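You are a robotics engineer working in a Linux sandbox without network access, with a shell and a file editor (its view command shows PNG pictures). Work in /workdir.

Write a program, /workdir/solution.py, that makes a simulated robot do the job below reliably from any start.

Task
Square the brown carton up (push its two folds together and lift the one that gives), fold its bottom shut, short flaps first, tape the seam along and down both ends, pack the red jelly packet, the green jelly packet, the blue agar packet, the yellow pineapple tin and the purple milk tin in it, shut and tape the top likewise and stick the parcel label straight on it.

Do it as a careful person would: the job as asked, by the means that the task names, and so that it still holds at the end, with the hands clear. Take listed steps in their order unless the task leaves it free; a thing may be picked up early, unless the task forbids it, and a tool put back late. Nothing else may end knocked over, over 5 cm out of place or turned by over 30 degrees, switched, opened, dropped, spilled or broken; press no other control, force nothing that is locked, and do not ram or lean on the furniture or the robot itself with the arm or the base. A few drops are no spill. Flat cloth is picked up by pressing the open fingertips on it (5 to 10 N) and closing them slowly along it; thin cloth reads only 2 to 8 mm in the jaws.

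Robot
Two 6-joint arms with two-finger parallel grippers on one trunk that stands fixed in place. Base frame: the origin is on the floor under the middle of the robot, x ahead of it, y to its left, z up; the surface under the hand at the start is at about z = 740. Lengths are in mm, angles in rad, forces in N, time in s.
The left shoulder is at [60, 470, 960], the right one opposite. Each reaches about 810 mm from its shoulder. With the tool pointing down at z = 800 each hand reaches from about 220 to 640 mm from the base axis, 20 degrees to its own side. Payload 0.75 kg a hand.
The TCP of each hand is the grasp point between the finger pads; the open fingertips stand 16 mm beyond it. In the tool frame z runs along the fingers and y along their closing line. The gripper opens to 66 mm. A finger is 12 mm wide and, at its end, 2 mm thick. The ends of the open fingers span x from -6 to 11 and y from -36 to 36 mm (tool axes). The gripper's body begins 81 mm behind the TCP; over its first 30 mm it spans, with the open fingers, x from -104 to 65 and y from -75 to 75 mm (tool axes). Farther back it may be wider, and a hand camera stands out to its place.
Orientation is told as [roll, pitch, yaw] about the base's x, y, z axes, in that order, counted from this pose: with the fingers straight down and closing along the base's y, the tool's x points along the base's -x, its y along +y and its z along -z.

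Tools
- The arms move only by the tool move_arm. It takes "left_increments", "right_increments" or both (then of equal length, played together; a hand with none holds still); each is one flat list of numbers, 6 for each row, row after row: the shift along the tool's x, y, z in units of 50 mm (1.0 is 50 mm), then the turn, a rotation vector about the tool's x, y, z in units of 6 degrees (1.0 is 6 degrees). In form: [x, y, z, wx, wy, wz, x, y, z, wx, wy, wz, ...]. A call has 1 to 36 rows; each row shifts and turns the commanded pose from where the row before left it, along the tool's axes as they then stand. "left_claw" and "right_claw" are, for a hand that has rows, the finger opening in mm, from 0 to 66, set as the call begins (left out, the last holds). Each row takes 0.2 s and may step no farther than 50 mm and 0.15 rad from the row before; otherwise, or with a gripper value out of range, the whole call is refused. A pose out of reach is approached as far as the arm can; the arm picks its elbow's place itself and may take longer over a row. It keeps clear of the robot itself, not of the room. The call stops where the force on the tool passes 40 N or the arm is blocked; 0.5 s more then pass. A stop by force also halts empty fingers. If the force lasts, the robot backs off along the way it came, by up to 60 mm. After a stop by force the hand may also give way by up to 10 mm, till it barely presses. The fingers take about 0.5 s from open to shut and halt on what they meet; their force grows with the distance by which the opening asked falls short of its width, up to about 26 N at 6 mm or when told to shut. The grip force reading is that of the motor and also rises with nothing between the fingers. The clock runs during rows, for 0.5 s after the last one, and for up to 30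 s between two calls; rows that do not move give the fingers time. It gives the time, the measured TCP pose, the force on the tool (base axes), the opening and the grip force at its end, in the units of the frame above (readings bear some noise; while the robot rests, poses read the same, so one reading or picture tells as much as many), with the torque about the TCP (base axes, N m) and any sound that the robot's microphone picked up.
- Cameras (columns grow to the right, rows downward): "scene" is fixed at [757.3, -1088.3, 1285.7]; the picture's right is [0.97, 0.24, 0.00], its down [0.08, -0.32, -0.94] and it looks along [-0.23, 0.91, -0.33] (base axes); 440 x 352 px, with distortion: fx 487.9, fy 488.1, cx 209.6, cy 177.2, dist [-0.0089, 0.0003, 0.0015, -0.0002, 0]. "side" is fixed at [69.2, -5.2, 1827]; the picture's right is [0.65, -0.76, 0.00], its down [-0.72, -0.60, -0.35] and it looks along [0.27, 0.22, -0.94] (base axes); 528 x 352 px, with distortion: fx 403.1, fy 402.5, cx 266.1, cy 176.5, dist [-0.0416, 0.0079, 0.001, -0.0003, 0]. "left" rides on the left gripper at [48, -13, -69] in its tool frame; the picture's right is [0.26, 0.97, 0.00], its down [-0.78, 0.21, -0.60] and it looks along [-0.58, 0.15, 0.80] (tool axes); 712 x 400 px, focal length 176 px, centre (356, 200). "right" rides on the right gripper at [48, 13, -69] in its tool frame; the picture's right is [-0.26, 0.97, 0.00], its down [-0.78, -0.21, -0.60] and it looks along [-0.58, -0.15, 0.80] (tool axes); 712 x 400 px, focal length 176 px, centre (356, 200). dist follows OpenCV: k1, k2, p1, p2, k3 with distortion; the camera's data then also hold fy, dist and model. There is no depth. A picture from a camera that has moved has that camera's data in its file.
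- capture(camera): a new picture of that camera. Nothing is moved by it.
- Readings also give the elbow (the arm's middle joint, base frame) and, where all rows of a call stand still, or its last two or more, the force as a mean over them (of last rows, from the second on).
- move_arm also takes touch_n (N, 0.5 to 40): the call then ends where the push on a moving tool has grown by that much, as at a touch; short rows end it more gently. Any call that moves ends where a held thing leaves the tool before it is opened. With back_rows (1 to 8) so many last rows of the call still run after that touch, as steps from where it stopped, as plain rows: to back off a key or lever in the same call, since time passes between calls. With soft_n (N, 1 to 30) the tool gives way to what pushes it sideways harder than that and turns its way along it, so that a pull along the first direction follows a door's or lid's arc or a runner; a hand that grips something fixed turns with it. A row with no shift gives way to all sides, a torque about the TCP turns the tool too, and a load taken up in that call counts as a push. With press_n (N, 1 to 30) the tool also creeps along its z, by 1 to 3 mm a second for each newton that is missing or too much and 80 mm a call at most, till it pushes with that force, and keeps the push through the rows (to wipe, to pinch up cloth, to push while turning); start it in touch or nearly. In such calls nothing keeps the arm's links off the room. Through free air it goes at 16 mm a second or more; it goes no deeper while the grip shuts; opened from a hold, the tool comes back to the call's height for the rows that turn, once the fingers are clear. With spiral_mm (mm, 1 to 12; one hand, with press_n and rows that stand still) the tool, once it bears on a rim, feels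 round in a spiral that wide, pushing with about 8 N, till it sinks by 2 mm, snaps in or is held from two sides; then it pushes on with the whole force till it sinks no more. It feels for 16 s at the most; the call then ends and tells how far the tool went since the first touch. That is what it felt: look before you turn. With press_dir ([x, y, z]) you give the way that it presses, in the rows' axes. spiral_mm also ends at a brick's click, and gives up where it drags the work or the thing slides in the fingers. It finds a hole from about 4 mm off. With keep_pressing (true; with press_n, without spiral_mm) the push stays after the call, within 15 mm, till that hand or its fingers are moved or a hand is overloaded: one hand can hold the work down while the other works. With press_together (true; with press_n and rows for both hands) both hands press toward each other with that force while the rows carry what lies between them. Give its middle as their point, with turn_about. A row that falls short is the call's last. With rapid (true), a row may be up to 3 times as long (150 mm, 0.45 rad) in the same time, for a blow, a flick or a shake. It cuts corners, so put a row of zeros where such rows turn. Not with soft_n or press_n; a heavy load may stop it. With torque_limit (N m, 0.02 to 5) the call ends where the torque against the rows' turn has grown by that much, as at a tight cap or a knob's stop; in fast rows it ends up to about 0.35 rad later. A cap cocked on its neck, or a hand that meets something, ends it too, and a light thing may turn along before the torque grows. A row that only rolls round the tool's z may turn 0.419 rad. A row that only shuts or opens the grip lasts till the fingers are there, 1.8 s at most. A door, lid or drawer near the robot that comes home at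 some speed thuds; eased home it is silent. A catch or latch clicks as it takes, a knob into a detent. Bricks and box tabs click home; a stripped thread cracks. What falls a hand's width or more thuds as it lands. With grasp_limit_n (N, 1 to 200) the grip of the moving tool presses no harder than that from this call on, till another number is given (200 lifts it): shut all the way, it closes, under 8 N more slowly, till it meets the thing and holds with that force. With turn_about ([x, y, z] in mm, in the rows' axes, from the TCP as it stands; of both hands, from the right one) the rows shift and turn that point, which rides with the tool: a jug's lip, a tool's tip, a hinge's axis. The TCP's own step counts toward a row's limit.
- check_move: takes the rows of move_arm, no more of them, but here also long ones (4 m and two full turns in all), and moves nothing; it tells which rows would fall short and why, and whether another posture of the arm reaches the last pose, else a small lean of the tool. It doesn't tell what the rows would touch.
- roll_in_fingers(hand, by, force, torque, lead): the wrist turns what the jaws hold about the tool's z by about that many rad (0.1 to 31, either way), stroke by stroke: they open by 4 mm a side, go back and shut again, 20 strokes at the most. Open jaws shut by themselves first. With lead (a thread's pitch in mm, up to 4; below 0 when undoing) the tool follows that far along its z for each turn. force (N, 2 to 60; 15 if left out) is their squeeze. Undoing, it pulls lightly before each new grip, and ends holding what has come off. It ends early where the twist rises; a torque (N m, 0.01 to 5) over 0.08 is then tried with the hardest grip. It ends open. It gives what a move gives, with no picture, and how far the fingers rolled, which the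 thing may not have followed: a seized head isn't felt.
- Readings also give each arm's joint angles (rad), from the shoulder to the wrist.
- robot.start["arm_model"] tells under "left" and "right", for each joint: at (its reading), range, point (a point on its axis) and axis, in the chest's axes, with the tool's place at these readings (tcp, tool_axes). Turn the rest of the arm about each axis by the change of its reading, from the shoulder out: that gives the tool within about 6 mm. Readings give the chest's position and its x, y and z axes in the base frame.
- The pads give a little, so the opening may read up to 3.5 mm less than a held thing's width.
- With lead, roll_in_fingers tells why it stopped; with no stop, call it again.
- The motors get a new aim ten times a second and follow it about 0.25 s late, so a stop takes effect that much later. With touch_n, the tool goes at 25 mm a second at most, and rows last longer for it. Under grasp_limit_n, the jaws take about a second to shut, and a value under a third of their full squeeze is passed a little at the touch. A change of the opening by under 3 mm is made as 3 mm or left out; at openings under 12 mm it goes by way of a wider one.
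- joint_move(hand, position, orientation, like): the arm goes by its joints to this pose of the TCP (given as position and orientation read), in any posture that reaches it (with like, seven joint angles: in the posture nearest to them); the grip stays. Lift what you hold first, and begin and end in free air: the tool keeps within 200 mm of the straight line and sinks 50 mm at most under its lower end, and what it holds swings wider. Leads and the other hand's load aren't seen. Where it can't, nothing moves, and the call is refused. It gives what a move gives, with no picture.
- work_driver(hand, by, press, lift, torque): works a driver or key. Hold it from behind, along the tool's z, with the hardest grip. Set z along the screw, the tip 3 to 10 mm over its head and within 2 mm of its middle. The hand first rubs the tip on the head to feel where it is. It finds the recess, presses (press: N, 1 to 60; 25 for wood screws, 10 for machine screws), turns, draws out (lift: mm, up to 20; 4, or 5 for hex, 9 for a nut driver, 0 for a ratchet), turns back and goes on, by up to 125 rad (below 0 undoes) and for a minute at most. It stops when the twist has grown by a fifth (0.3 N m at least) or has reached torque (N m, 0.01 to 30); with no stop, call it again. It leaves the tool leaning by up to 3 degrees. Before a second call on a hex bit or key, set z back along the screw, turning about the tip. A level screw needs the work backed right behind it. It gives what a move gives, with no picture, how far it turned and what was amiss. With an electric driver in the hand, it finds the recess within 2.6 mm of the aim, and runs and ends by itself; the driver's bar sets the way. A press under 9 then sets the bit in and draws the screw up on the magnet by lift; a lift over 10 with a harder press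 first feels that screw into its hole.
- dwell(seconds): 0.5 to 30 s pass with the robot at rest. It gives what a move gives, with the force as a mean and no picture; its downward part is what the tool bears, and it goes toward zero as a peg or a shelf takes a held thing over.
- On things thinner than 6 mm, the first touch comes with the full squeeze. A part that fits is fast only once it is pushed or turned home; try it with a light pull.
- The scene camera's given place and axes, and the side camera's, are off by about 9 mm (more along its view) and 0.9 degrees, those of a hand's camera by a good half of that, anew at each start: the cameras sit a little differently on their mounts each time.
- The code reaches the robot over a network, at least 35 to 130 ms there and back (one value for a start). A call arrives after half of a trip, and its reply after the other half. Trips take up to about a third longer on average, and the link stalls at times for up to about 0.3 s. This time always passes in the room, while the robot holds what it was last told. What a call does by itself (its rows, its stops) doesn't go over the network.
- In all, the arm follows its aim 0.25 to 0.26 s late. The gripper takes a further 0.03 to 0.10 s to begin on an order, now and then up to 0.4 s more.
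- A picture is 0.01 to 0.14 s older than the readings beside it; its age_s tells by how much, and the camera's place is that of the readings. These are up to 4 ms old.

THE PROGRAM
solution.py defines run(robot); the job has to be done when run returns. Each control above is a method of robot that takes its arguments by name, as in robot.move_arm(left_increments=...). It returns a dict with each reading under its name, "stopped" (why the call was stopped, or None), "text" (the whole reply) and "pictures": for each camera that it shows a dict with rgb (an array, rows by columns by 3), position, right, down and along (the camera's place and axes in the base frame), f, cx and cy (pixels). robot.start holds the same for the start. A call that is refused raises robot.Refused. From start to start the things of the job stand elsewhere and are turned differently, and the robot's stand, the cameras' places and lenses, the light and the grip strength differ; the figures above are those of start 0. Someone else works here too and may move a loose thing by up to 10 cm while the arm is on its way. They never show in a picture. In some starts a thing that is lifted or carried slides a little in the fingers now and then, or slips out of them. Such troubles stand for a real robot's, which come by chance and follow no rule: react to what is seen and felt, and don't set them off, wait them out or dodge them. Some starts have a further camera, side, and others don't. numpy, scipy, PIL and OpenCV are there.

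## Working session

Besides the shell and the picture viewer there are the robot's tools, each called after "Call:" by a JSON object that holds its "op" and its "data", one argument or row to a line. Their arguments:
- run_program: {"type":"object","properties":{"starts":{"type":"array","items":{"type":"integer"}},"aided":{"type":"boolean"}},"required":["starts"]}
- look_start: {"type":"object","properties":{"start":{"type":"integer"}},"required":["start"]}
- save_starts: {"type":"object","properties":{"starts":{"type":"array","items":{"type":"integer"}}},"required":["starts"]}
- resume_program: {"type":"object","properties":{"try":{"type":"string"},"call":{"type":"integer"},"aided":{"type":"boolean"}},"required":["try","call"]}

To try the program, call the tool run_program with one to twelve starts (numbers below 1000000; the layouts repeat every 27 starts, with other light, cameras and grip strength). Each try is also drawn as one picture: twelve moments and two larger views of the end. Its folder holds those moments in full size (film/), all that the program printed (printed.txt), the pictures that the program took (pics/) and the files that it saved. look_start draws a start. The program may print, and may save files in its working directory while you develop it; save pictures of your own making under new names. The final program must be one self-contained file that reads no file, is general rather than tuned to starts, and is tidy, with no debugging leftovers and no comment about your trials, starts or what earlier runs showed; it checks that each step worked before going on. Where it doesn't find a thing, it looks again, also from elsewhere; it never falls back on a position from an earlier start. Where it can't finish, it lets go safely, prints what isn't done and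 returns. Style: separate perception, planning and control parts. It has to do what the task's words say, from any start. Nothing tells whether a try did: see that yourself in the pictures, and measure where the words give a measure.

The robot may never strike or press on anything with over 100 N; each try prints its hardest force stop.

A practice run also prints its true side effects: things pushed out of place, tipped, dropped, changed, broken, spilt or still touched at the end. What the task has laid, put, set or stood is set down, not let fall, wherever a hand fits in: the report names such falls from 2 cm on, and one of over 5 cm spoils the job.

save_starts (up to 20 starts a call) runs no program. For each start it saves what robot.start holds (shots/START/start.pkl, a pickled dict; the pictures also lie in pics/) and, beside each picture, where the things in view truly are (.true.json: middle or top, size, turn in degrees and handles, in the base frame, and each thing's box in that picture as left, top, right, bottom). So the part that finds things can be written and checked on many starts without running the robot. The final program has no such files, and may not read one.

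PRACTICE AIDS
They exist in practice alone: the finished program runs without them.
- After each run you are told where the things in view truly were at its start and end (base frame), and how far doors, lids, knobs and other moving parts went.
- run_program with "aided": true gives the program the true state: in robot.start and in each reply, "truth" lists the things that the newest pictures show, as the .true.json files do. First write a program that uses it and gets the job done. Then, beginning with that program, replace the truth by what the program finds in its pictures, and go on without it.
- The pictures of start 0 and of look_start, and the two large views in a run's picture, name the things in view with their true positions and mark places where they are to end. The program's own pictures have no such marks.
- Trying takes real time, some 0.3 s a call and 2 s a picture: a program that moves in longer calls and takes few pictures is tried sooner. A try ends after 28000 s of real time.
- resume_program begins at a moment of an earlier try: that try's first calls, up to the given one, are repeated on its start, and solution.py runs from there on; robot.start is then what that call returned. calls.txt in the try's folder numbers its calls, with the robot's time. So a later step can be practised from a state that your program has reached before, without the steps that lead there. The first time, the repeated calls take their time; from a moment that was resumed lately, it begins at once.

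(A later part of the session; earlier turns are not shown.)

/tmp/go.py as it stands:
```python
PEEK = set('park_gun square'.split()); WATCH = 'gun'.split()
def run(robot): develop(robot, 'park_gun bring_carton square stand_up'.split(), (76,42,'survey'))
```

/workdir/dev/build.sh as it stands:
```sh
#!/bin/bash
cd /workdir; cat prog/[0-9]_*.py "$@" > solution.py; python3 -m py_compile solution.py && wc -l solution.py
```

```bash
cd /workdir; cat prog/2_plan.py prog/3_control.py
```

```text
# ======================================================================================
# Planning
# ======================================================================================

# ---- From tool poses to rows of joint angles -------------------------------------------

@dataclass(frozen=True)
class Way:
    """A tool pose to go to, with the push to be exerted there (base axes)."""
    p: np.ndarray
    R: np.ndarray
    push: np.ndarray = field(default_factory=ZERO.copy)
    wrist_up: bool = False
    by_joints: bool = False


@dataclass(frozen=True)
class Row:
    q: np.ndarray
    push: np.ndarray

    def toward(self, other, share):
        return Row(self.q + (other.q - self.q) * share, self.push + (other.push - self.push) * share)


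def solve(hand, p, R, wrist_up):
    q = inverse(hand, p, R, wrist_up)
    if q is None:
        raise Unreachable(f'the {hand} hand cannot reach {np.round(p).tolist()}')
    return q


def leg(hand, start, way):
    """The row for each share of the leg from start to way: straight, or by the joints."""
    end = Row(solve(hand, way.p, way.R, way.wrist_up), way.push)
    if way.by_joints or way.wrist_up != (start.q[4] < 0):
        return lambda share: start.toward(end, share)
    first = forward(hand, start.q)
    spin = rotvec(first.R.T @ way.R)

    def row(share):
        p, R = first.p + (way.p - first.p) * share, first.R @ turn(spin * share)
        return replace(start.toward(end, share), q=solve(hand, p, R, way.wrist_up))
    return row


def pieces(hand, a, b, step, spin):
    """Into how many rows the stretch between two rows has to be cut."""
    pa, pb = forward(hand, a.q), forward(hand, b.q)
    return max(np.linalg.norm(pb.p - pa.p) / step, np.abs(b.q - a.q).max() / 0.2,
               np.linalg.norm(rotvec(pa.R.T @ pb.R)) / (spin * DEG), 1e-3)


def plan_rows(starts, ways, step, spin):
    """Cut the hands' ways into rows; the n-th ways of both hands are reached together."""
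    ways = {hand: w if isinstance(w, list) else [w] for hand, w in ways.items()}
    rows = [starts]
    for n in range(max(map(len, ways.values()))):
        legs = {hand: leg(hand, rows[-1][hand], w[min(n, len(w) - 1)]) for hand, w in ways.items()}
        count = int(np.ceil(max(pieces(hand, rows[-1][hand], legs[hand](1), step, spin)
                                for hand in ways)))
        for k in range(1, count + 1):
            last, new = rows[-1], {hand: legs[hand](k / count) for hand in ways}
            if any(np.abs(new[hand].q - last[hand].q).max() > 2.5 for hand in ways):
                raise Unreachable('a wrist would have to turn past its stop')
            cuts = int(np.ceil(max(pieces(hand, last[hand], new[hand], step, spin)
                                   for hand in ways) / 1.15))
            rows += [{hand: last[hand].toward(new[hand], c / cuts) for hand in ways}
                     for c in range(1, cuts + 1)]
    return rows[1:]


# ---- Ways that many steps share --------------------------------------------------------

def reaching(point, R, contact=(0, 0, TIP), push=ZERO, **options):
    """The way that brings a point of the tool (the fingertips, unless told) to a point."""
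    return Way(point - R @ vec(*contact), R, push, **options)


def raised(way, by):
    return replace(way, p=way.p + Z * by, push=ZERO)


def drawn_back(way, by):
    return replace(way, p=way.p - way.R[:, 2] * by, push=ZERO)


def both(steps):
    """A list of {hand: way} as {hand: list of ways}."""
    return {hand: [step[hand] for step in steps] for hand in steps[0]}


def within_reach(hand, way):
    q = inverse(hand, way.p, way.R, way.wrist_up)
    return q is not None and q[2] > 0.75


def highest(hand, way, height):
    """The way raised to a height over the table, or as near to that as the arm reaches."""
    for rise in np.arange(TABLE + height - way.p[2], 0, -10):
        if within_reach(hand, raised(way, rise)):
            return raised(way, rise)
    return raised(way, 0)


def over_the_top(hand, start, end, height):
    """Up, across by the joints and down again."""
    return [highest(hand, start, height), replace(highest(hand, end, height), by_joints=True), end]


def at_joints(hand, q):
    """A way by the joints; q is given for the right arm and mirrored for the left."""
    posture = forward(hand, q * MIRROR if hand == 'left' else q)
    return Way(posture.p, posture.R, by_joints=True)


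SURVEY = [vec(*q) for q in (
    (0.30, 0.05, 1.75, 0.00, 1.10, 0.10), (0.55, 0.11, 1.87, 0.18, 0.55, -0.43),
    (0.72, -0.09, 2.05, 0.79, 0.33, 0.36), (0.93, 0.12, 1.62, -0.14, 1.31, 1.07),
    (0.01, 0.64, 1.18, 1.06, 1.71, 1.90), (-0.14, 0.52, 1.46, 0.87, 1.63, -0.25),
    (-0.18, 0.58, 1.51, 0.98, 1.69, -1.77), (0.11, 0.52, 1.38, 0.47, 1.76, -2.81),
    (-0.01, -0.09, 2.47, 1.90, 0.55, -2.54), (0.76, 0.35, 1.36, -0.10, 1.14, -2.52),
    (0.35, 0.20, 1.55, 0.00, 1.20, -0.20))]

REST = vec(0.25, -0.15, 1.75, 0.0, 1.25, 0.0)
GLANCES = ((0, 0, 0), (70, 0, 50), (-70, 0, 50), (0, 80, 50), (0, -80, 50), (0, 0, 110))


def glance(point, R, ahead, number):
    """Looking at a point that lies ahead (tool axes); later glances come from other places."""
    return reaching(point, R, vec(*ahead) + GLANCES[number % len(GLANCES)])


# ---- The tape gun on the table ---------------------------------------------------------

PAD = (0, 0, 13)
GUN_WEIGHT, GUN_MIDDLE = 4.0, vec(56, 10, 37)
HANG_X = 430


def gun_park(goods):
    """A place for the gun beyond whatever stands on the right."""
    return Spot(485, min(-430, min(spot.y for spot in goods) - 135), 0)


def gun_pivot(spot, u, height, pitch, contact=PAD):
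    return reaching(spot.at(u, 0, height), aim(spot.yaw, pitch), contact)


def gun_grip(spot, flipped):
    return gun_pivot(spot, 90 if flipped else -90, 20, 0)


def gun_raise(spot, flipped):
    """Lift the handle's end; the gun swings in the fingers till it stands on its roller."""
    s, nearer = -1 if flipped else 1, max(0, spot.x - HANG_X) * (not flipped)
    return [gun_pivot(spot, s * (GUN_END - 243 * cos(t) - 0.6 * t) - nearer * t / 75,
                      243 * sin(t) + 20 * cos(t), 0) for t in range(15, 76, 15)]


def gun_hanging(spot):
    return gun_pivot(spot, min(0, HANG_X - spot.x), 310, 0)


def gun_lay(spot, flipped):
    """Draw the hanging gun's roller over the table till it trails, then let the handle down."""
    s = -1 if flipped else 1
    foot = -135 if flipped else min(GUN_END, 560 - spot.x)
    ways = [gun_pivot(spot, foot - s * along, height, pitch * (not flipped)) for along, height, pitch in (
        (-40, 285, 35), (-40, 250, 35), (5, 241, 33), (55, 235, 28), (115, 218, 20), (170, 184, 12), (208, 136, 6))]
    return ways + [gun_pivot(spot, -s * 78, 85, 0), gun_pivot(spot, -s * 90, 35, 0)]


# ---- Squaring the carton and standing it up --------------------------------------------

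FINGER_EDGE = vec(-6, 0, TIP)
WORK = Spot(405, 0, -48)


def squaring_place(goods):
    """Where both arms reach the carton well and its right fold is clear of the goods."""
    return Spot(445, max([-25] + [spot.y + 335 for spot in goods if spot.y < -100]), -88)


def pressing_flat(spot, height, push=ZERO):
    """The fingertips on top of the flat carton."""
    return {hand: reaching(spot.at(u, -35, height), aim(spot.yaw + 90 - s * 90, 24), push=push)
            for (hand, s), u in zip(SIDES, (-50, 190))}


def dragging(start, end):
    steps = []
    for share in (0.02, 0.25, 0.5, 0.75, 1):
        now, ahead = (pressing_flat(start.toward(end, k), 8) for k in (share, share + 0.01))
        steps.append({hand: replace(way, push=1.5 * unit(ahead[hand].p - way.p) - 5 * Z) for hand, way in now.items()})
    return both(steps)


def folds(spot, squeeze, apart=0.0, height=1.0):
    """The fingertips against the flat carton's two folds."""
    return {'left': reaching(spot.at(-LENGTH / 2 - apart, 0, height + 1), aim(spot.yaw, 15), FINGER_EDGE,
                             squeeze * spot.U),
            'right': reaching(spot.at(LENGTH / 2 + WIDTH + apart, 0, height), aim(spot.yaw + 180, 10),
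                              FINGER_EDGE, -squeeze * spot.U)}


def opened(spot, right, left, squeeze):
    """The right wall raised, and the lowest wall tipped up, by these angles."""
    crease = spot.at(LENGTH / 2)
    r = WIDTH - 18 * min(1, right / 60)
    a = crease - spot.U * (LENGTH + BOARD * sin(right)) * cos(left) + Z * (LENGTH * sin(left) + 2 + right / 9)
    b = crease + spot.U * (r * cos(right) + BOARD * sin(right)) + Z * (r * sin(right) + 1)
    push = squeeze * unit(b - a)
    return {'left': reaching(a, aim(spot.yaw, max(15, right - 32)), FINGER_EDGE, push),
            'right': reaching(b, aim(spot.yaw + 180, 10 + min(right, 50) / 2.5), FINGER_EDGE, -push)}


def pinch(spot, middle, tumble=90.0, tilt=20.0):
    """Both hands on the short flaps; at tumble 0 these point at the robot, at 90 up."""
    lever = about(spot.U, -tumble) @ spot.V * -102
    R = aim(spot.yaw + 90, tilt)
    return {hand: Way(spot.at(-s * (LENGTH + BOARD) / 2, 0, middle) + lever, R) for hand, s in SIDES}


def tumbling(start, end):
    return both([pinch(start.toward(end, a / 90), STANDING * sin(a) + HALF_WIDTH * cos(a) + 14 - a / 15, a, 65 - a)
                 for a in range(0, 91, 10)])


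def carrying(start, end, middle, tilt):
    return both([pinch(start.toward(end, share), middle + 10, tilt=tilt + 8 * share)
                 for share in (0, 0.25, 0.5, 0.75, 1)])


def box_glance(spot, top, number=0):
    """Both cameras on the box, each from its own side."""
    return {hand: glance(spot.at(height=top - 40), aim(-s * 72, 32), (-20, 0, 200), number) for hand, s in SIDES}

# ======================================================================================
# Control
# ======================================================================================

JOINT_STIFFNESS = vec(75, 270, 200, 75, 150, 11) * 1000
MAX_ROWS = 36


class Stopped(Trouble):
    """The robot ended a move early."""


@dataclass
class Load:
    """What a hand carries, and the point at which it pushes (tool axes)."""
    weight: float = 0.0
    middle: np.ndarray = field(default_factory=ZERO.copy)
    contact: np.ndarray = field(default_factory=ZERO.copy)


class Arm:
    """Turns true joint angles and wanted pushes into commands for one soft arm."""

    def __init__(self, hand, calibration):
        self.hand = hand
        self.calibration = calibration
        self.load = Load()
        self.command = self.goal = self.drag = None

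    def true_joints(self, reply):
        return read_joints(reply, self.hand) + self.calibration.joints(self.hand)

    def reset(self, reply):
        self.command = read_pose(reply, self.hand)
        self.goal = Row(self.true_joints(reply), ZERO)
        self.drag = np.zeros(6)

    def lead(self, posture, q):
        """How far the command has to lie ahead to make up for sag and friction."""
        upper, fore = np.sin(q[1] + ELBOW_OFFSET), np.sin(q[1] + q[2])
        along = posture.axes @ np.cross(Z, posture.R[:, 2])
        across = posture.axes @ np.cross(Z, posture.R[:, 0])
        sag = vec(0, -17.3 * upper - 8.9 * fore - 3.4 * along[1], -6.9 * fore - 4.9 * along[2],
                  -6.8 * along[3] + 3.4 * across[3], -4.2 * along[4] + 2 * across[4], 0)
        friction = vec(2, 6.5 + 13 * abs(upper), 7 + 2 * along[2], 3.5, 3.5, 3.5)
        return (sag + friction * self.drag) / 1000

    def command_for(self, row):
        posture = forward(self.hand, row.q)
        lift = self.load.weight * Z
        torque = (np.cross(posture.R @ self.load.contact, row.push)
                  + np.cross(posture.R @ self.load.middle, lift))
        give = posture.jacobian(posture.p).T @ np.r_[row.push + lift, torque] / JOINT_STIFFNESS
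        q = row.q - self.calibration.joints(self.hand) + self.lead(posture, row.q) + give
        aimed = forward(self.hand, q)
        return aimed.p, aimed.R

    def advance(self, row):
        """The shift and turn, in the robot's units, that lead on to this row."""
        self.drag = np.clip(self.drag + (row.q - self.goal.q) / 0.004, -1, 1)
        (p0, R0), (p1, R1) = self.command, self.command_for(row)
        shift, spin = R0.T @ (p1 - p0), rotvec(R0.T @ R1)
        shift *= min(1, 49.5 / max(np.linalg.norm(shift), 1e-9))
        spin *= min(1, 0.148 / max(np.linalg.norm(spin), 1e-9))
        self.command, self.goal = (p0 + R0 @ shift, R0 @ turn(spin)), row
        return [*(shift / 50), *(spin / (6 * DEG))]


class Arms:
    """Both arms: plays planned ways and tells how they went."""

    def __init__(self, robot, calibration):
        self.robot = robot
        self.reply = robot.start
        self.arm = {hand: Arm(hand, calibration) for hand in HANDS}
        self.sounds = []
        self.reset()

    def reset(self):
        for arm in self.arm.values():
            arm.reset(self.reply)

    def take(self, reply):
        self.reply = reply
        if reply.get('heard'):
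            self.sounds.append(str(reply['heard']))

    def pose(self, hand):
        return forward(hand, self.arm[hand].true_joints(self.reply))

    def goal(self, hand):
        row = self.arm[hand].goal
        posture = forward(hand, row.q)
        return Way(posture.p, posture.R, row.push, wrist_up=row.q[4] < 0)

    def gap(self, hand):
        return self.reply[hand + '_finger_gap']

    def carry(self, hand, load=None):
        self.arm[hand].load = load or Load()

    def jump(self, hand, q):
        """A move by the joints, after which the commanded pose is known."""
        arm = self.arm[hand]
        arm.goal, arm.drag = Row(q, ZERO), np.zeros(6)
        p, R = arm.command = arm.command_for(arm.goal)
        like = np.insert(q * MIRROR if hand == 'left' else q, 2, 0.0)
        angles = Rotation.from_matrix(R @ DOWN).as_euler('xyz')
        self.take(self.robot.joint_move(hand=hand, position=p.tolist(),
                                        orientation=angles.tolist(), like=like.tolist()))

    def move(self, ways, step=25.0, spin=6.0, hold=0, claw=None, grip=None):
        """Play ways ({hand: way or list}) together; claw is one opening or {hand: opening}."""
        rows = plan_rows({hand: self.arm[hand].goal for hand in ways}, ways, step, spin)
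        options = {} if grip is None else {'grasp_limit_n': grip}
        if claw is not None:
            openings = claw if isinstance(claw, dict) else dict.fromkeys(ways, claw)
            options.update({hand + '_claw': float(gap) for hand, gap in openings.items()})
        rows += rows[-1:] * hold
        for first in range(0, len(rows), MAX_ROWS):
            for hand in ways:
                options[hand + '_increments'] = [float(x) for row in rows[first:first + MAX_ROWS]
                                                 for x in self.arm[hand].advance(row[hand])]
            self.take(self.robot.move_arm(**options))
            if self.reply['stopped'] or any('out of reach' in key for key in self.reply):
                self.reset()
                raise Stopped(self.reply['stopped'] or 'a pose was out of reach')

    def travel(self, ways, height, claw=None):
        """Go to poses by way of a height over the table."""
        self.move({hand: over_the_top(hand, self.goal(hand), way, height) for hand, way in ways.items()},
                  step=40, spin=8, hold=1, claw=claw)

    def rest(self, *hands):
        self.travel({hand: at_joints(hand, REST) for hand in hands}, 290)

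    def stay(self, hands, rows, claw=None, grip=None):
        self.move({hand: self.goal(hand) for hand in hands}, hold=rows - 1, claw=claw, grip=grip)

    def shift(self, hand, by, **options):
        goal = self.goal(hand)
        self.move({hand: replace(goal, p=goal.p + by, push=ZERO)}, **options)

    def wait(self, seconds):
        self.take(self.robot.dwell(seconds=seconds))

    def view(self, hand):
        picture = self.robot.capture(camera=hand)['pictures'][hand]
        return View(hand, read_joints(self.reply, hand), self.gap(hand), picture, self.arm[hand].calibration)
```

```bash
cd /workdir; cat prog/4_job.py; cat dev/go.sh; cat dev/harness.py 2>/dev/null
```

```text
# ======================================================================================
# The job
# ======================================================================================

OPEN = 66
TRIES = 3


class Job:
    """The steps, each of which looks before it acts and checks what it did."""

    def __init__(self, robot):
        self.calibration = Calibration()
        self.arms = Arms(robot, self.calibration)
        self.carton = self.box = self.label = self.gun = self.gun_home = None
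        self.goods = {}

    # ---- Looking -----------------------------------------------------------------------

    def look(self, ways, height=0):
        self.arms.travel(ways, height, claw=OPEN)
        return [self.arms.view(hand) for hand in ways]

    def search(self, name, find, glances, height=0):
        """Look from one place after another till find(views) gives something."""
        for number in range(len(GLANCES)):
            try:
                found = find(self.look(glances(number), height if number == 0 else 0))
            except Unreachable:
                continue
            if found:
                return found
        raise Trouble(f'the {name} is not to be seen')

    def close_in(self, name, find, glances, spot, height=0):
        """Follow a thing up till it is seen where it was expected."""
        for _ in range(TRIES + 1):
            found = self.search(name, lambda views: find(views, spot), lambda n: glances(spot, n), height)
            if found.distance(spot) < 20:
                return found
            spot, height = found, 0
        raise Trouble(f'the {name} does not stay in one place')

    def survey(self):
        arms = self.arms
        for hand in HANDS:
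            arms.jump(hand, SURVEY[0] * (MIRROR if hand == 'left' else 1))
        views = []
        for q in SURVEY:
            arms.move({hand: at_joints(hand, q) for hand in HANDS}, step=40, spin=8, hold=1, claw=OPEN)
            views += [arms.view(hand) for hand in HANDS]
        found = calibrate(views, self.calibration)
        if found.match < 0.75:
            raise Trouble('the flat carton is not seen clearly')
        self.carton = found.spot

        def place(sought, avoid=None):
            spots = sought.guess(views, avoid=avoid)
            if not spots:
                raise Trouble(f'the {sought.name} is not to be seen')
            return spots[0]
        self.gun = place(sought_gun(False))
        self.label = place(SOUGHT_LABEL)
        self.goods = {good: place(sought_good(good), self.gun if good.kind == 'red' else None) for good in GOODS}
        arms.rest(*HANDS)

    # ---- The tape gun on the table -----------------------------------------------------

    def see_gun(self, flipped):
        def glances(spot, number):
            return {'right': glance(spot.at(95 if flipped else -75, 0, GUN_AXIS), aim(spot.yaw, 0), (0, 0, 90), number)}
        self.gun = self.close_in('tape gun', sought_gun(flipped).find, glances, self.gun, 200)

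    def holds_gun(self):
        return 13 < self.arms.gap('right') < 24

    def grasp_gun(self, flipped, grip):
        arms = self.arms
        for _ in range(TRIES):
            self.see_gun(flipped)
            way = grip(self.gun)
            arms.move({'right': raised(way, 45)}, claw=52)
            arms.move({'right': way}, step=10)
            arms.stay(['right'], 6, claw=0, grip=200)
            if self.holds_gun():
                return
            arms.stay(['right'], 3, claw=OPEN)
        raise Trouble('the tape gun cannot be grasped')

    def release_gun(self):
        self.arms.carry('right')
        self.arms.stay(['right'], 4, claw=55)
        self.arms.shift('right', Z * 60)

    def turn_gun_over(self, flipped, target):
        """Turn the gun end over end and lay it at target."""
        arms = self.arms
        self.grasp_gun(flipped, lambda spot: gun_grip(spot, flipped))
        self.gun_home = self.gun_home or self.gun
        arms.carry('right', Load(GUN_WEIGHT / 2))
        arms.move({'right': gun_raise(self.gun, flipped)}, step=15)
        arms.carry('right', Load(GUN_WEIGHT))
        lay = gun_lay(target, not flipped)
        arms.move({'right': [gun_hanging(self.gun), gun_hanging(target), lay[0]]}, step=20)
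        arms.move({'right': lay[1]}, step=15)
        arms.carry('right', Load(GUN_WEIGHT / 3))
        for way in lay[2:]:
            arms.move({'right': way}, step=15)
        self.release_gun()
        self.gun = target
        self.see_gun(not flipped)

    def park_gun(self):
        self.turn_gun_over(False, gun_park(self.goods.values()))
        self.arms.rest('right')

    # ---- Setting the carton up ---------------------------------------------------------

    def see_lying(self, shear):
        def find(views):
            if shear < 10:
                spot = SOUGHT_CARTON.find(views, self.carton)
                return spot and (spot, shear)
            found = best_fit(views, lambda v: carton(Spot(*v[:3]), None, v[3]),
                             [(*astuple(self.carton), guess) for guess in (shear, 60, 30, 5)], (20, 20, 10, 15),
                             'card', (24, 16, 10, 6, 4, 3))
            return found and (found.spot, found.values[3])
        middle = self.carton.shifted(u=WIDTH / 2 * cos(shear))
        self.carton, shear = self.search('carton', find, lambda n: box_glance(middle, 40 + WIDTH * sin(shear) * 0.8, n), 260)
        return shear

    def bring_carton(self):
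        arms = self.arms
        place = squaring_place(self.goods.values())
        for _ in range(TRIES + 1):
            self.see_lying(2)
            if self.carton.distance(place) < 14 and abs(self.carton.yaw - place.yaw) < 6:
                return
            arms.travel(pressing_flat(self.carton, 40), 160, claw=40)
            arms.move(pressing_flat(self.carton, 8, -5 * Z), step=8, hold=1)
            arms.move(dragging(self.carton, place), step=10, spin=3)
            arms.move({hand: [replace(way, push=-2 * Z), raised(way, 40)]
                       for hand, way in pressing_flat(place, 8).items()}, step=12)
            self.carton = place
        raise Trouble('the carton cannot be brought within reach')

    def square(self):
        arms = self.arms
        place = self.carton
        for hand in HANDS:
            arms.carry(hand, Load(contact=FINGER_EDGE))
        arms.travel(folds(place, 0, 14, 40), 160, claw=56)
        arms.move(folds(place, 0, 14), step=8)
        arms.move(folds(place, 2.5), step=5)
        for state in ((0, 0, 6), (6, 0, 8), (12, 0, 8), (20, 0, 7), (35, 0, 6), (50, 4, 5), (65, 15, 5), (75, 30, 5),
                      (80, 45, 6), (82, 56, 6), (84, 30, 4), (84, 15, 2.5), (82, 6, 1)):
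            arms.move(opened(place, *state), step=7)
        arms.move({hand: replace(way, p=way.p - s * 20 * place.U + Z * 25)
                   for hand, s in SIDES for way in [opened(place, 82, 6, 0)[hand]]}, step=6)
        for hand in HANDS:
            arms.carry(hand)
        self.shear = self.see_lying(85)

    def stand_up(self):
        arms = self.arms
        tube = self.carton.shifted(u=WIDTH / 2 * cos(self.shear))
        grips = pinch(tube, HALF_WIDTH, 0, 65)
        arms.travel({hand: raised(drawn_back(way, 15), 140) for hand, way in pinch(tube.shifted(v=-50), HALF_WIDTH, 0, 30).items()}, 260, claw=40)
        arms.move({hand: [drawn_back(pinch(tube, HALF_WIDTH, 0, 55)[hand], 45), drawn_back(way, 25)]
                   for hand, way in grips.items()})
        arms.move(grips, step=10)
        arms.stay(HANDS, 7, claw=0, grip=12)
        first = Spot(393, 0, -90)
        arms.move(tumbling(tube, first), step=15)
        arms.move(pinch(first, STANDING - 2, tilt=-25), step=5)
        arms.stay(HANDS, 4, claw=20)
        arms.move(pinch(first, STANDING, tilt=20))
        arms.stay(HANDS, 7, claw=0)
        arms.move(carrying(first, WORK, STANDING, 20), step=10)
        arms.move(pinch(WORK, STANDING - 2, tilt=28), step=5)
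        arms.stay(HANDS, 4, claw=30)
        arms.move(pinch(WORK, STANDING + 45, tilt=28))
        self.box = WORK
        self.see_box(STANDING, (0, 0, 0, 0))

    def see_box(self, middle, flaps, kind='card'):
        top = middle + LONG_HINGE + FLAP * cos(min(np.abs(flaps)))
        found = self.search('box', lambda views: find_box(views, self.box, middle, flaps, kind),
                            lambda n: box_glance(self.box, top, n), top + 45)
        self.box = found.spot
        return found.values[4:]
#!/bin/bash
# go.sh "stage stage" "peek stages" [run start stage]
cd /workdir; R=None; [ -n "$3" ] && R="($3,$4,'$5')"
cat > /tmp/go.py <<P
PEEK = set('$2'.split()); WATCH = '$WATCH'.split()
def run(robot): develop(robot, '$1'.split(), $R)
P
dev/build.sh dev/harness.py /tmp/go.py
[ -n "$3" ] && grep "DONE $5" runs/$(printf %03d $3)_start$4/log.txt | cut -c1-40; true

# ---------------------------------------------------------------- development harness
import os, pickle, glob, time, builtins
np.set_printoptions(precision=1, suppress=True, linewidth=220)
def log(*a):
    if os.getcwd().startswith('/workdir/runs'):
        with open('log.txt', 'a') as f: builtins.print(*a, file=f)
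    else: builtins.print(*a)
class Spy:
    def __init__(s, robot, n=0):
        s.r = robot; s.start = robot.start; s.n = n; s.Refused = robot.Refused; s.last = robot.start
        s.truth = {t['name']: t for t in robot.start.get('truth', [])}; s.seen = dict(s.truth); s.tag = ''; s.pic = 0
    def __getattr__(s, name):
        def call(**k):
            r = getattr(s.r, name)(**k); s.n += 1
            if name == 'capture':
                s.seen = {t['name']: t for t in r.get('truth', [])}; s.truth.update(s.seen)
                c = k['camera']; p = r['pictures'][c]
                with open('views.pkl', 'ab') as f:
                    pickle.dump(dict(n=s.n, cam=c, tag=s.tag, seen=s.seen, reply={a: b for a, b in s.last.items() if a not in ('pictures', 'truth', 'text', 'arm_model')}, pic={a: b for a, b in p.items() if a != 'rgb'}), f)
            else: s.last = r
            return r
        return call
_move = Arms.move
def _logged(s, ways, *a, **k):
    err = None
    try: _move(s, ways, *a, **k)
    except Stopped as e: err = e
    r = s.reply; out = []
    for h in ways:
        P = s.pose(h); w = ways[h][-1] if isinstance(ways[h], list) else ways[h]
        out.append(f"{h[0]} {np.round(P.p).astype(int)} e{np.round(P.p - w.p).astype(int)} F{np.round(r[h + '_force']).astype(int)} g{r[h + '_finger_gap']:.0f}/{r[h + '_finger_force']:.0f}")
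    log(f"#{s.robot.n} {s.robot.tag}", ' | '.join(out).replace('[ ', '[').replace('  ', ' ').replace('  ', ' '), r.get('heard') or '', 'STOP ' + str(err)[:110] if err else '')
    if err: raise err
Arms.move = _logged
def fmt(x):
    if isinstance(x, Spot): return '(%.0f,%.0f,%.0f)' % astuple(x)
    if isinstance(x, Fit): return f'{np.round(x.values).astype(int)} m{x.match:.2f} n{x.count} s{x.spread[:3].max():.1f}'
    return str(x)
_bf = best_fit
def best_fit(views, build, guesses, spread, kind, *a, **k):
    f = _bf(views, build, guesses, spread, kind, *a, **k); log('   fit', kind, fmt(f)); return f
WATCH = None
def carton_truth(T):
    t = T.get('brown carton') or dict(centre='', yaw=0, tilt='')
    g = lambda n: '%.0f' % T[n]['now'] if n in T else '?'
    return f"{t['centre']} y{t['yaw']:.0f} t{t['tilt']} sh {g('brown carton right wall')} " + ' '.join(e[0] + ':' + ','.join(g(f'brown carton {w} {e} flap') for w in ('front', 'right', 'back', 'left')) for e in ('bottom', 'top'))
def peek(R, cam='scene'):
    R.capture(camera=cam); T = R.seen
    log('      T', carton_truth(T) if 'gun' not in R.tag else '', *[f"{n}{t['centre']} y{t['yaw']} t{t['tilt']}" for n, t in T.items() if WATCH and any(w in n for w in WATCH) and 'centre' in t and 'yaw' in t])
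PEEK = set()
_mv = Arms.move
def _peeking(s, *a, **k):
    try: _mv(s, *a, **k)
    finally:
        if s.robot.tag in PEEK: peek(s.robot)
Arms.move = _peeking
def develop(robot, stages, resume=None):
    R = Spy(robot); job = Job(R)
    if resume:
        state = pickle.load(open(glob.glob(f'/workdir/runs/{resume[0]:03d}_start{resume[1]}/after_{resume[2]}.pkl')[0], 'rb'))
        R.n = state['n']; job.calibration.__dict__.update(state['cal'])
        for k, v in state['job'].items(): setattr(job, k, thaw(v))
        for h in HANDS:
            a = job.arms.arm[h]; a.command, q, push, a.drag, load = state['arm'][h]; a.goal = Row(q, push); a.load = Load(*load)
    for name in stages:
        R.tag = name
        try: getattr(job, name)()
        except Trouble as e:
            log('TROUBLE', name, repr(e)); print('TROUBLE', name, repr(e)); peek(R); return job
        log('DONE', name, R.n, carton_truth(R.truth))
        pickle.dump(dict(n=R.n, cal=job.calibration.__dict__, job={k: freeze(v) for k, v in job.__dict__.items() if k not in ('arms', 'calibration')},
                         arm={h: (a.command, a.goal.q, a.goal.push, a.drag, astuple(a.load)) for h, a in job.arms.arm.items()}), open(f'after_{name}.pkl', 'wb'))
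    return job
def freeze(v):
    if isinstance(v, (Spot, Good)): return (type(v).__name__, astuple(v))
    if isinstance(v, dict): return ('dict', [(freeze(a), freeze(b)) for a, b in v.items()])
    return ('raw', v)
def thaw(v):
    return v[1] if v[0] == 'raw' else {thaw(a): thaw(b) for a, b in v[1]} if v[0] == 'dict' else globals()[v[0]](*v[1])
```

```bash
cd /workdir; for f in e2 e8 f9 p6 g8 gun g18 h4; do echo "=== $f"; cat exp/$f.py; done
```

```text
=== e2
def run(robot):
    L=resume(robot,8,5)
    yaw=-96.; O=A([440,-13,740.]); U=A([np.cos(yaw*D),np.sin(yaw*D),0]); W=A([0,0,1.]); V=np.cross(W,U)
    P=lambda u,v,w: O+u*U+v*V+w*W
    RL=aim(yaw,15); RR=aim(yaw+180,10)
    for d in (3,6,9):
        L.move(left=(P(-114+d,0,19),RL),right=(P(254-d,0,21),RR),step=4)
    L.look('left','right')
    for th in (6,12,20,35,50):
        t=th*D; c=150*np.cos(t); s=150*np.sin(t)
        L.move(left=(P(-105,0,19),aim(yaw,15+max(0,th-20))),right=(P(105+c-12,0,19+s),aim(yaw+180,10+th*.5)),step=6,tag=f'th{th}')
        L.look('scene')
    for th in (70,90,105):
        t=th*D; c=140*np.cos(t); s=140*np.sin(t)
        L.move(left=(P(-118,0,19),aim(yaw,45)),right=(P(105+c+5,0,s+15),aim(yaw+180,45)),step=8,tag=f'th{th}')
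        L.look('scene')
    L.move(right=(P(180,0,160),aim(yaw+180,45)),step=5)
    L.look('scene','side')
    L.wait(5)
    L.look('scene','side')
=== e8
def run(robot):
    L=resume(robot,15,26)
    yaw=-96.; O=A([440,-13,740.]); U=A([np.cos(yaw*D),np.sin(yaw*D),0]); W=A([0,0,1.]); V=np.cross(W,U)
    P=lambda u,v,w: O+u*U+v*V+w*W
    def lt(u,w,tilt): R=aim(yaw,tilt); return (P(u,0,w)-R@A([-6,0,16]),R)
    def rt(u,w,tilt): R=aim(yaw+180,tilt); return (P(u,0,w)-R@A([-5,0,14]),R)
    for d in (8,18,30,40,46):
        L.move(left=lt(105-208*np.cos(d*D),12+208*np.sin(d*D),45+min(20,d)),right=rt(100,135,d*.7),step=8,tag=str(d)); L.look('scene')
    L.move(left=lt(-30,160,65),step=4); L.look('scene')
    for u,w in ((-60,140),(-80,115),(-95,90),(-105,70),(-115,60),(-135,60)):
        L.move(left=lt(u,w,60),right=rt(103,130,30),step=5); L.look('scene')
    L.move(right=rt(140,140,30)); L.look('scene')
=== f9
DRY=False
def job(robot):
    L=resume(robot,24,66)
    def hands(C,yaw,a,t0=60,back=0,half=107):
        U,V=box(yaw); R=aim(yaw+90,t0-a); G=C+rv(-a*D*U)@(-102*V)
        return {h:(G-s*half*U-back*R[:,2],R) for h,s in (('left',1),('right',-1))}
    C1=A([396,0,861.]); C2=A([402,-10,861.]); yaw=-50
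    L.move(**path([hands(C1+Z*8,-85,90,110),hands(C2+Z*8,-68,90,118),hands(C2+Z*8,yaw,90,118),hands(C2-Z*2,yaw,90,118)]),step=10)
    L.move(**hands(C2,yaw,90,118),left_claw=30,right_claw=30,hold=4)
    L.move(**hands(C2+Z*40,yaw,90,118))
    def where():
        L.look('scene')
        if DRY: return A([415,0,0.]),-50,*box(-50)
        t=L.truth['brown carton']; U,V=box(t['yaw']); C=A([*t['centre'][:2],0])+76.5*V; print(C,t['yaw']); return C,t['yaw'],U,V
    C,yaw,U,V=where()
    def ft(u,z,v=22,tilt=18):
        R=aim(yaw+90,tilt)
        return {h:(C-s*u*U+v*V+z*Z-R@A([0,0,16]),R) for h,s in (('left',1),('right',-1))}
    L.move(**path([ft(156,995,10,25),ft(156,950)]),left_claw=66,right_claw=66)
    L.move(**path([ft(135,945),ft(108,935),ft(100,915),ft(101,878)]),step=10)
    L.move(**ft(103,878),left_claw=0,right_claw=0,grasp_limit_n=12,hold=10)
    L.move(**ft(103,878),left_claw=50,right_claw=50,hold=3)
    L.move(**path([ft(99,930),ft(120,1000,10,25)]),step=15)
    C,yaw,U,V=where()
    def tip(u,v,z,az,tilt,F=(0,0)): R=aim(az,tilt); return (C+u*U+v*V+z*Z-R@A([0,0,16]),R,F[0]*V+F[1]*Z)
    lt=lambda u,v,z,F=(0,0):tip(u,v,z,-90,45,F)
    rt=lambda u,v,z,F=(0,0):tip(u,v,z,90,45,F)
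    L.move(left=[lt(-80,50,1020),lt(-20,100,1005),lt(0,100,964)],right=[rt(80,-50,1020),rt(20,-100,1005),rt(0,-100,964)],left_claw=4,right_claw=4); L.look('scene')
    for ph in (0,12,30,50,70,90):
        r=58; t=7; v=76.5-r*np.sin(ph*D)+t*np.cos(ph*D); z=906+r*np.cos(ph*D)+t*np.sin(ph*D)
        f=np.interp(ph,[0,12,88],[1,3.5,6]); c,s=f*np.cos(ph*D),-f*np.sin(ph*D)
        L.move(left=lt(0,v,z,(-c,s)),right=rt(0,-v,z,(c,s)),step=6,tag=str(ph))
        if ph in(12,50,90): L.look('scene')
    L.wait(5)
    L.move(left=[lt(0,30,950),lt(-20,30,1000)],right=[rt(0,-30,950),rt(60,-120,1020)],step=10)
    C,yaw,U,V=where()
    L.move(left=[lt(40,0,985)],left_claw=62)
    L.move(left=[lt(40,0,950,(0,-3)),lt(40,0,912,(0,-15))],step=6); L.look('scene','left')
=== p6
DRY=False
def job(robot):
    L=resume(robot,66,295)
    def where(yaw0=-47):
        L.look('scene')
        if DRY: return A([414,13,0.]),yaw0,*box(yaw0)
        t=L.truth['brown carton']; U,V=box(t['yaw']); C=A([*t['centre'][:2],0])-76.5*V; print(C,t['yaw']); return C,t['yaw'],U,V
    C,yaw,U,V=where()
    def tip(u,v,z,az,tilt,F=(0,0)): R=aim(az,tilt); return (C+u*U+v*V+z*Z-R@A([0,0,16]),R,F[0]*V+F[1]*Z)
    L.move(left=[tip(0,0,925,-90,40),tip(30,0,915,-66,28)],left_claw=66,hold=3)
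    L.move(left=[tip(30,0,880,-66,28,(0,-2)),tip(30,0,842,-66,28,(0,-8))],step=6)
    L.move(left=[tip(30,0,841,-90,35,(0,-6)),tip(30,0,841,-108,50,(0,-6)),tip(30,0,839,-108,50,(0,-16))],step=6,turn=.06); C,yaw,U,V=where()
    a,b=box(11); G=A([464,-347,740.])-17*b
    def piv(x,z,pitch,d=13): R=aim(11,pitch); return (G+x*a+z*Z-R@A([0,0,d]),R)
    L.move(right=[piv(60,200,0,0),piv(60,80,0,0)],right_claw=55)
    L.move(right=piv(60,21,0,0),step=10); L.claw('right',0,n=8,grasp_limit_n=200)
    L.load['right']=2
    L.move(right=[piv(-153+211*np.cos(t*D)-13*np.sin(t*D),211*np.sin(t*D)+17*np.cos(t*D),max(0,t-45),3) for t in (15,30,45,60,75,90)],step=15)
    L.load['right']=4
    L.move(right=[piv(-100,260,45,3)]); RO,beta=gunpose(L)
    at,lk=stroke(L,C,yaw,beta,RO); dz=-75
    L.move(right=[at(-150,900,0,v=-140),at(-150,800,0,v=-60),at(-140,852+dz,0,v=-4)])
    L.move(left=[tip(30,0,914+dz,-114,55,(0,-18))],turn=.04)
    L.move(right=at(-123,852+dz,0,v=-4),step=5)
    L.move(right=at(-121,852+dz,-3,fu=11,v=-7),step=5,hold=3); lk('scene')
    L.move(right=[at(-121,903+dz,0,fu=11,v=-7)],step=6); lk('scene')
    L.move(right=[at(-122,905+dz,5,fu=2),at(-122,930+dz,8,fu=1),at(-97,930+dz,8)],step=6); lk('scene')
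    L.move(right=[at(-97,921+dz,8,fz=-14)],step=4,hold=2); lk('scene')
    L.move(right=at(-70,921+dz,8,fz=-13,fu=2.5),step=7)
    L.move(left=[tip(30,0,918+dz,-114,55),tip(30,15,960+dz,-114,55),tip(-10,110,1000+dz,-100,55)],step=10); lk('scene')
    L.move(right=at(0,921+dz,15,fz=-13,fu=2.5),step=7); lk('scene')
    L.move(right=at(96,921+dz,45,fz=-9,fu=2.5),step=7); lk('scene')
    L.move(left=[tip(-35,0,970+dz,-75,45),tip(-35,0,925+dz,-75,45)],step=15)
    L.move(left=[tip(-35,0,914+dz,-75,45,(0,-4)),tip(-35,0,912+dz,-75,45,(0,-20))],step=4); lk('scene')
    L.move(right=[at(100,922+dz,58,fu=3),at(138,922+dz,62,fu=3),at(138,898+dz,66,fu=1,fz=-2)],step=5); lk('scene')
    L.move(right=[at(121,896+dz,68,fu=-8,fz=-1)],step=5); lk('scene')
    L.move(right=at(121,851+dz,68,fu=-8,fz=-2),step=5); lk('scene')
    L.move(right=at(121,853+dz,34,fu=-5),step=5,turn=.05); lk('scene')
    L.move(right=[at(160,853+dz,40),at(200,950+dz,30,v=-100)],step=15); lk('scene')
    L.move(left=[tip(-35,0,918+dz,-75,45),tip(-35,0,980+dz,-75,45),tip(-150,0,990+dz,-60,35)],left_claw=66); lk('left','scene')
=== g8
DRY=False
def job(robot):
    L=resume(robot,33,94)
    C=A([422,8,0.]); yaw=-52; U,V=box(yaw)
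    def tip(u,v,z,az,tilt,F=(0,0)): R=aim(az,tilt); return (C+u*U+v*V+z*Z-R@A([0,0,16]),R,F[0]*V+F[1]*Z)
    L.move(left=[tip(40,0,918,-90,45,(0,-4)),tip(30,0,918,-108,50,(0,-4)),tip(30,0,914,-108,50,(0,-16))],step=4,turn=.05,left_claw=66)
    G=A([460,-365,740.]); a,b=box(10); G=G-17*b
    R=aim(10,0); p=G-90*a+33*Z
    L.move(right=[((380,-330,1000),aim(30,10)),(p+120*Z,R),(p+40*Z,R)],right_claw=50); L.move(right=(p,R),step=10)
    L.claw('right',0,n=8,grasp_limit_n=200)
    L.load['right']=2
    def piv(x,z,pitch,d=13): R=aim(10,pitch); return (G+x*a+z*Z-R@A([0,0,d]),R)
    L.move(right=[piv(153-243*np.cos(t*D)-t*.6,243*np.sin(t*D)+20*np.cos(t*D),0) for t in (15,30,45,60,75)],step=15)
    L.load['right']=4
    L.move(right=[piv(0,275,0),piv(-60,275,-36)]); gunpose(L)
    L.load['right']=2
    L.move(right=[piv(-153+243*np.cos(t*D)-25*np.sin(t*D),243*np.sin(t*D)+33*np.cos(t*D),-36*(t/70)**2) for t in (68,55,40,25,12,0)],step=15); gunpose(L)
    L.load['right']=0
    L.claw('right',50,n=4); gunpose(L)
    L.move(right=piv(58,21,0,0),step=10); L.claw('right',0,n=8); gunpose(L)
    L.load['right']=2
    L.move(right=[piv(-153+211*np.cos(t*D)-13*np.sin(t*D),211*np.sin(t*D)+17*np.cos(t*D),max(0,t-45),3) for t in (15,30,45,60,75,90)],step=15)
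    L.load['right']=4
    L.move(right=[piv(-100,260,45,3)]); gunpose(L); L.look('right')
=== gun
def gunpose(L,cam='scene'):
    """roller middle and gun axes in the right tool's frame"""
    L.look(cam)
    if DRY: return A([169,-34,122.]),53.
    g=L.truth['red tape gun']; p,R=L.pose('right'); c=R.T@(A(g['centre'])-p); h=R.T@(A(g['handles'][0])-p)
    a=unit((c-h)*[1,0,1]); ro=c+141*a+A([0,-50,0]); beta=np.arctan2(a[0],a[2])/D
    print('   gun: c',c,'h',h,'beta %.1f'%beta,'roller',ro,[(n,t) for n,t in L.seen.items() if 'tape' in n and 'gun' not in n])
    return ro,beta
def stroke(L,C,yaw,pitch=53,RO=A([169,-34,122.])):
    U,V=box(yaw); L.point['right']=RO; L.com['right']=A([56,10,37.]); L.load['right']=4
    def at(u,z,lean,fu=0,fz=0,v=0):
        R=rv(lean*D*V)@aim(yaw+90,pitch); return (C+u*U+v*V+z*Z-R@RO,R,fu*U+fz*Z)
    def lk(*cams):
        L.seen={}; seen={}
        for c in cams: L.cap(c); seen.update(L.seen)
        if DRY: return
        g=L.truth['red tape gun']; p,R=L.pose('right'); c=A(g['centre']); h=A(g['handles'][0]); d=c-h
        n=unit(np.cross(unit(d),R[:,1])); a=unit(rv(-np.arctan2(16.5,93)*n)@d); b=np.cross(n,a); ro=c+141*a-50*b
        t=L.truth['brown carton']; U2,V2=box(t['yaw']); C2=A([*t['centre'][:2],0])+76.5*V2; B=A([U2,V2,Z]); x=B@(ro-C2); am=R@A([np.sin(pitch*D),0,np.cos(pitch*D)])
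        print('   roller',x,'lean %.1f (hand %.1f) side %.1f'%(np.arctan2(-a@U,-a[2])/D,np.arctan2(-am@U,-am[2])/D,np.arcsin(a@V)/D),'box',C2[:2],t['yaw'],t['tilt'],[seen[n]['now'] for n in seen if 'k bottom' in n or 'front bottom' in n],[t for n,t in seen.items() if 'tape' in n and 'gun' not in n],'T',A(L.last['right_wrist_torque'])@V)
    return at,lk
=== g18
DRY=False
def job(robot):
    L=resume(robot,44,114)
    C=A([422,8,0.]); yaw=-52; U,V=box(yaw)
    at,lk=stroke(L,C,yaw)
    def tip(u,v,z,az,tilt,F=(0,0)): R=aim(az,tilt); return (C+u*U+v*V+z*Z-R@A([0,0,16]),R,F[0]*V+F[1]*Z)
    L.move(left=[tip(30,0,914,-114,55,(0,-18))],turn=.04)
    L.move(right=at(-123,852,0,v=-4),step=5)
    L.move(right=at(-121,852,-3,fu=11,v=-7),step=5,hold=3); lk('scene')
    L.move(right=[at(-121,903,0,fu=11,v=-7)],step=6); lk('scene')
    L.move(right=[at(-122,905,5,fu=2),at(-122,932,8,fu=2),at(-85,932,8,fu=3)],step=6); lk('scene')
    L.move(right=[at(-85,921,8,fz=-14,fu=2)],step=4,hold=2); lk('scene')
    L.move(left=[tip(30,0,918,-114,55),tip(30,15,960,-114,55),tip(-10,110,1000,-100,55)],step=10); lk('scene','left')
    L.move(right=at(0,921,15,fz=-13,fu=2.5),step=7); lk('scene')
    L.move(right=at(96,921,45,fz=-9,fu=2.5),step=7); lk('scene','left')
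    L.move(left=[tip(-35,0,970,-75,45),tip(-35,0,925,-75,45)],step=15)
    L.move(left=[tip(-35,0,914,-75,45,(0,-4)),tip(-35,0,912,-75,45,(0,-20))],step=4); lk('scene')
    L.move(right=[at(100,922,58,fu=3),at(138,922,62,fu=3),at(138,898,66,fu=1,fz=-2)],step=5); lk('scene')
    L.move(right=[at(121,896,68,fu=-8,fz=-1)],step=5); lk('scene')
    L.move(right=at(121,851,68,fu=-8,fz=-2),step=5); lk('scene')
    L.move(right=at(121,853,34,fu=-5),step=5,turn=.05); lk('scene')
    L.move(right=[at(160,853,40),at(200,950,30,v=-100)],step=15); lk('scene')
    L.move(left=[tip(-35,0,918,-75,45),tip(-35,0,980,-75,45),tip(-150,0,990,-60,40)],left_claw=66); lk('left','scene')
=== h4
DRY=False
def job(robot):
    L=resume(robot,58,155)
    def hands(cx,cy,z,yaw,roll,sw,out=0,f=0,g=66,spin=180):
        o={}; U,V=box(yaw); d=unit(108.75*U-78.5*V); B=rv(roll*D*d)
        for h,s in (('left',1),('right',-1)):
            b=s*unit(U-V); R=B@frame(b,x=-Z)@Ry(sw*D)@Rz(-s*spin*D)
            o[h]=(A([cx,cy,z])+B@(-s*(108.75*U-78.5*V)+(g/2-out)*b-22*Z)-R@A([0,0,16]),R,s*f*d)
        return o
    def where(yaw0):
        L.look('scene')
        if DRY: return A([405,0,0.]),yaw0,*box(yaw0)
        t=L.truth['brown carton']; w=[L.truth[f'brown carton {n} wall']['centre'] for n in('left','right')]
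        C=A([*np.mean(w,0)[:2],0]); d=A(w[1])-w[0]; yaw=np.arctan2(d[1],d[0])/D; yaw=yaw0+(yaw-yaw0+90)%180-90; print(C,yaw); return C,yaw,*box(yaw)
    F=12; x,y,yaw=420.5,7,-52
    L.move(**path([hands(x,y,960,yaw,0,35,70,spin=k) for k in (0,60,120,180)]),turn=.14)
    L.move(**path([hands(x,y,861,yaw,0,35,45),hands(x,y,861,yaw,0,35,4)]),left_claw=66,right_claw=66,step=10)
    L.move(**hands(x,y,861,yaw,0,35,1,F),hold=2)
    L.move(**path([hands(415,5,935,-52,0,30,1,F)]+[hands(415,5,935,-52,r,30-r/3,1,F) for r in range(15,91,15)])); L.look('scene')
    L.move(**path([hands(415,5,935,-52,r,30-r/3,1,F) for r in range(105,181,15)])); L.look('scene')
    L.move(**path([hands(402,0,880,-48,180,-35,1,F),hands(402,0,805,-48,180,-35,1,F)]),step=15); L.look('scene')
    L.move(**hands(402,0,785,-48,180,-35,1,F),step=5)
    L.move(**path([hands(402,0,785,-48,180,-35,2,0),hands(402,0,800,-48,180,-35,50,0)]),step=7)
    C,yaw,U,V=where(-120)
    def pin(C,yaw,z,tilt=25,u=107):
        U,V=box(yaw); R=aim(yaw+90,tilt)
        return {h:(C-s*u*U+z*Z,R) for h,s in (('left',1),('right',-1))}
    L.move(**hands(402,0,940,-48,180,-45,60,0))
    L.move(**pin(C,yaw,970))
    L.move(**pin(C,yaw,885),left_claw=40,right_claw=40,step=15)
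    L.move(**pin(C,yaw,885),left_claw=0,right_claw=0,hold=6,grasp_limit_n=12)
    C2=A([405,3,0.])
    L.move(**path([pin(C,yaw,895)]+[pin(C+(C2-C)*k,yaw+(-46-yaw)*k,895) for k in (.25,.5,.75,1)]+[pin(C2,-46,883)]),step=12)
    L.move(**pin(C2,-46,885),left_claw=30,right_claw=30,hold=4)
    L.move(**pin(C2,-46,940)); C,yaw,U,V=where(-46)
    def ft(u,z,F=(0,0),tilt=22):
        R=aim(yaw+90,tilt)
        return {h:(C-s*u*U+z*Z-R@A([0,0,16]),R,-s*F[0]*U+F[1]*Z) for h,s in (('left',1),('right',-1))}
    L.move(**path([ft(85,925),ft(85,885)]),left_claw=4,right_claw=4)
    for ph in (0,30,60,90,110):
        r=55; t=6; c,s=np.cos(ph*D),np.sin(ph*D)
        L.move(**ft(107+r*s-t*c,828+r*c+t*s,(2*c,-2*s)),step=8)
    L.look('scene'); L.wait(3); L.move(**path([ft(150,890),ft(120,960)])); C,yaw,U,V=where(-46)
    def tip(u,v,z,az,tilt,F=(0,0)): R=aim(az,tilt); return (C+u*U+v*V+z*Z-R@A([0,0,16]),R,F[0]*V+F[1]*Z)
    lt=lambda u,v,z,F=(0,0):tip(u,v,z,-60,35,F)
    rt=lambda u,v,z,F=(0,0):tip(u,v,z,70,35,F)
    L.move(left=[lt(-40,55,950),lt(0,55,887)],right=[rt(40,-50,950),rt(0,-50,887)]); L.look('scene')
    for ph in (0,30,60,90,110):
        r=55; t=6; c,s=np.cos(ph*D),np.sin(ph*D); v=76.5+r*s-t*c; z=831+r*c+t*s
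        L.move(left=lt(0,v,z,(3*c,-3*s)),right=rt(0,-v,z,(-3*c,-3*s)),step=8)
    L.look('scene'); L.wait(3)
    L.move(left=[lt(0,125,890),lt(-60,140,980)],right=[rt(0,-125,890),rt(60,-160,980)]); where(-46); L.wait(10); L.look('scene','left')
```

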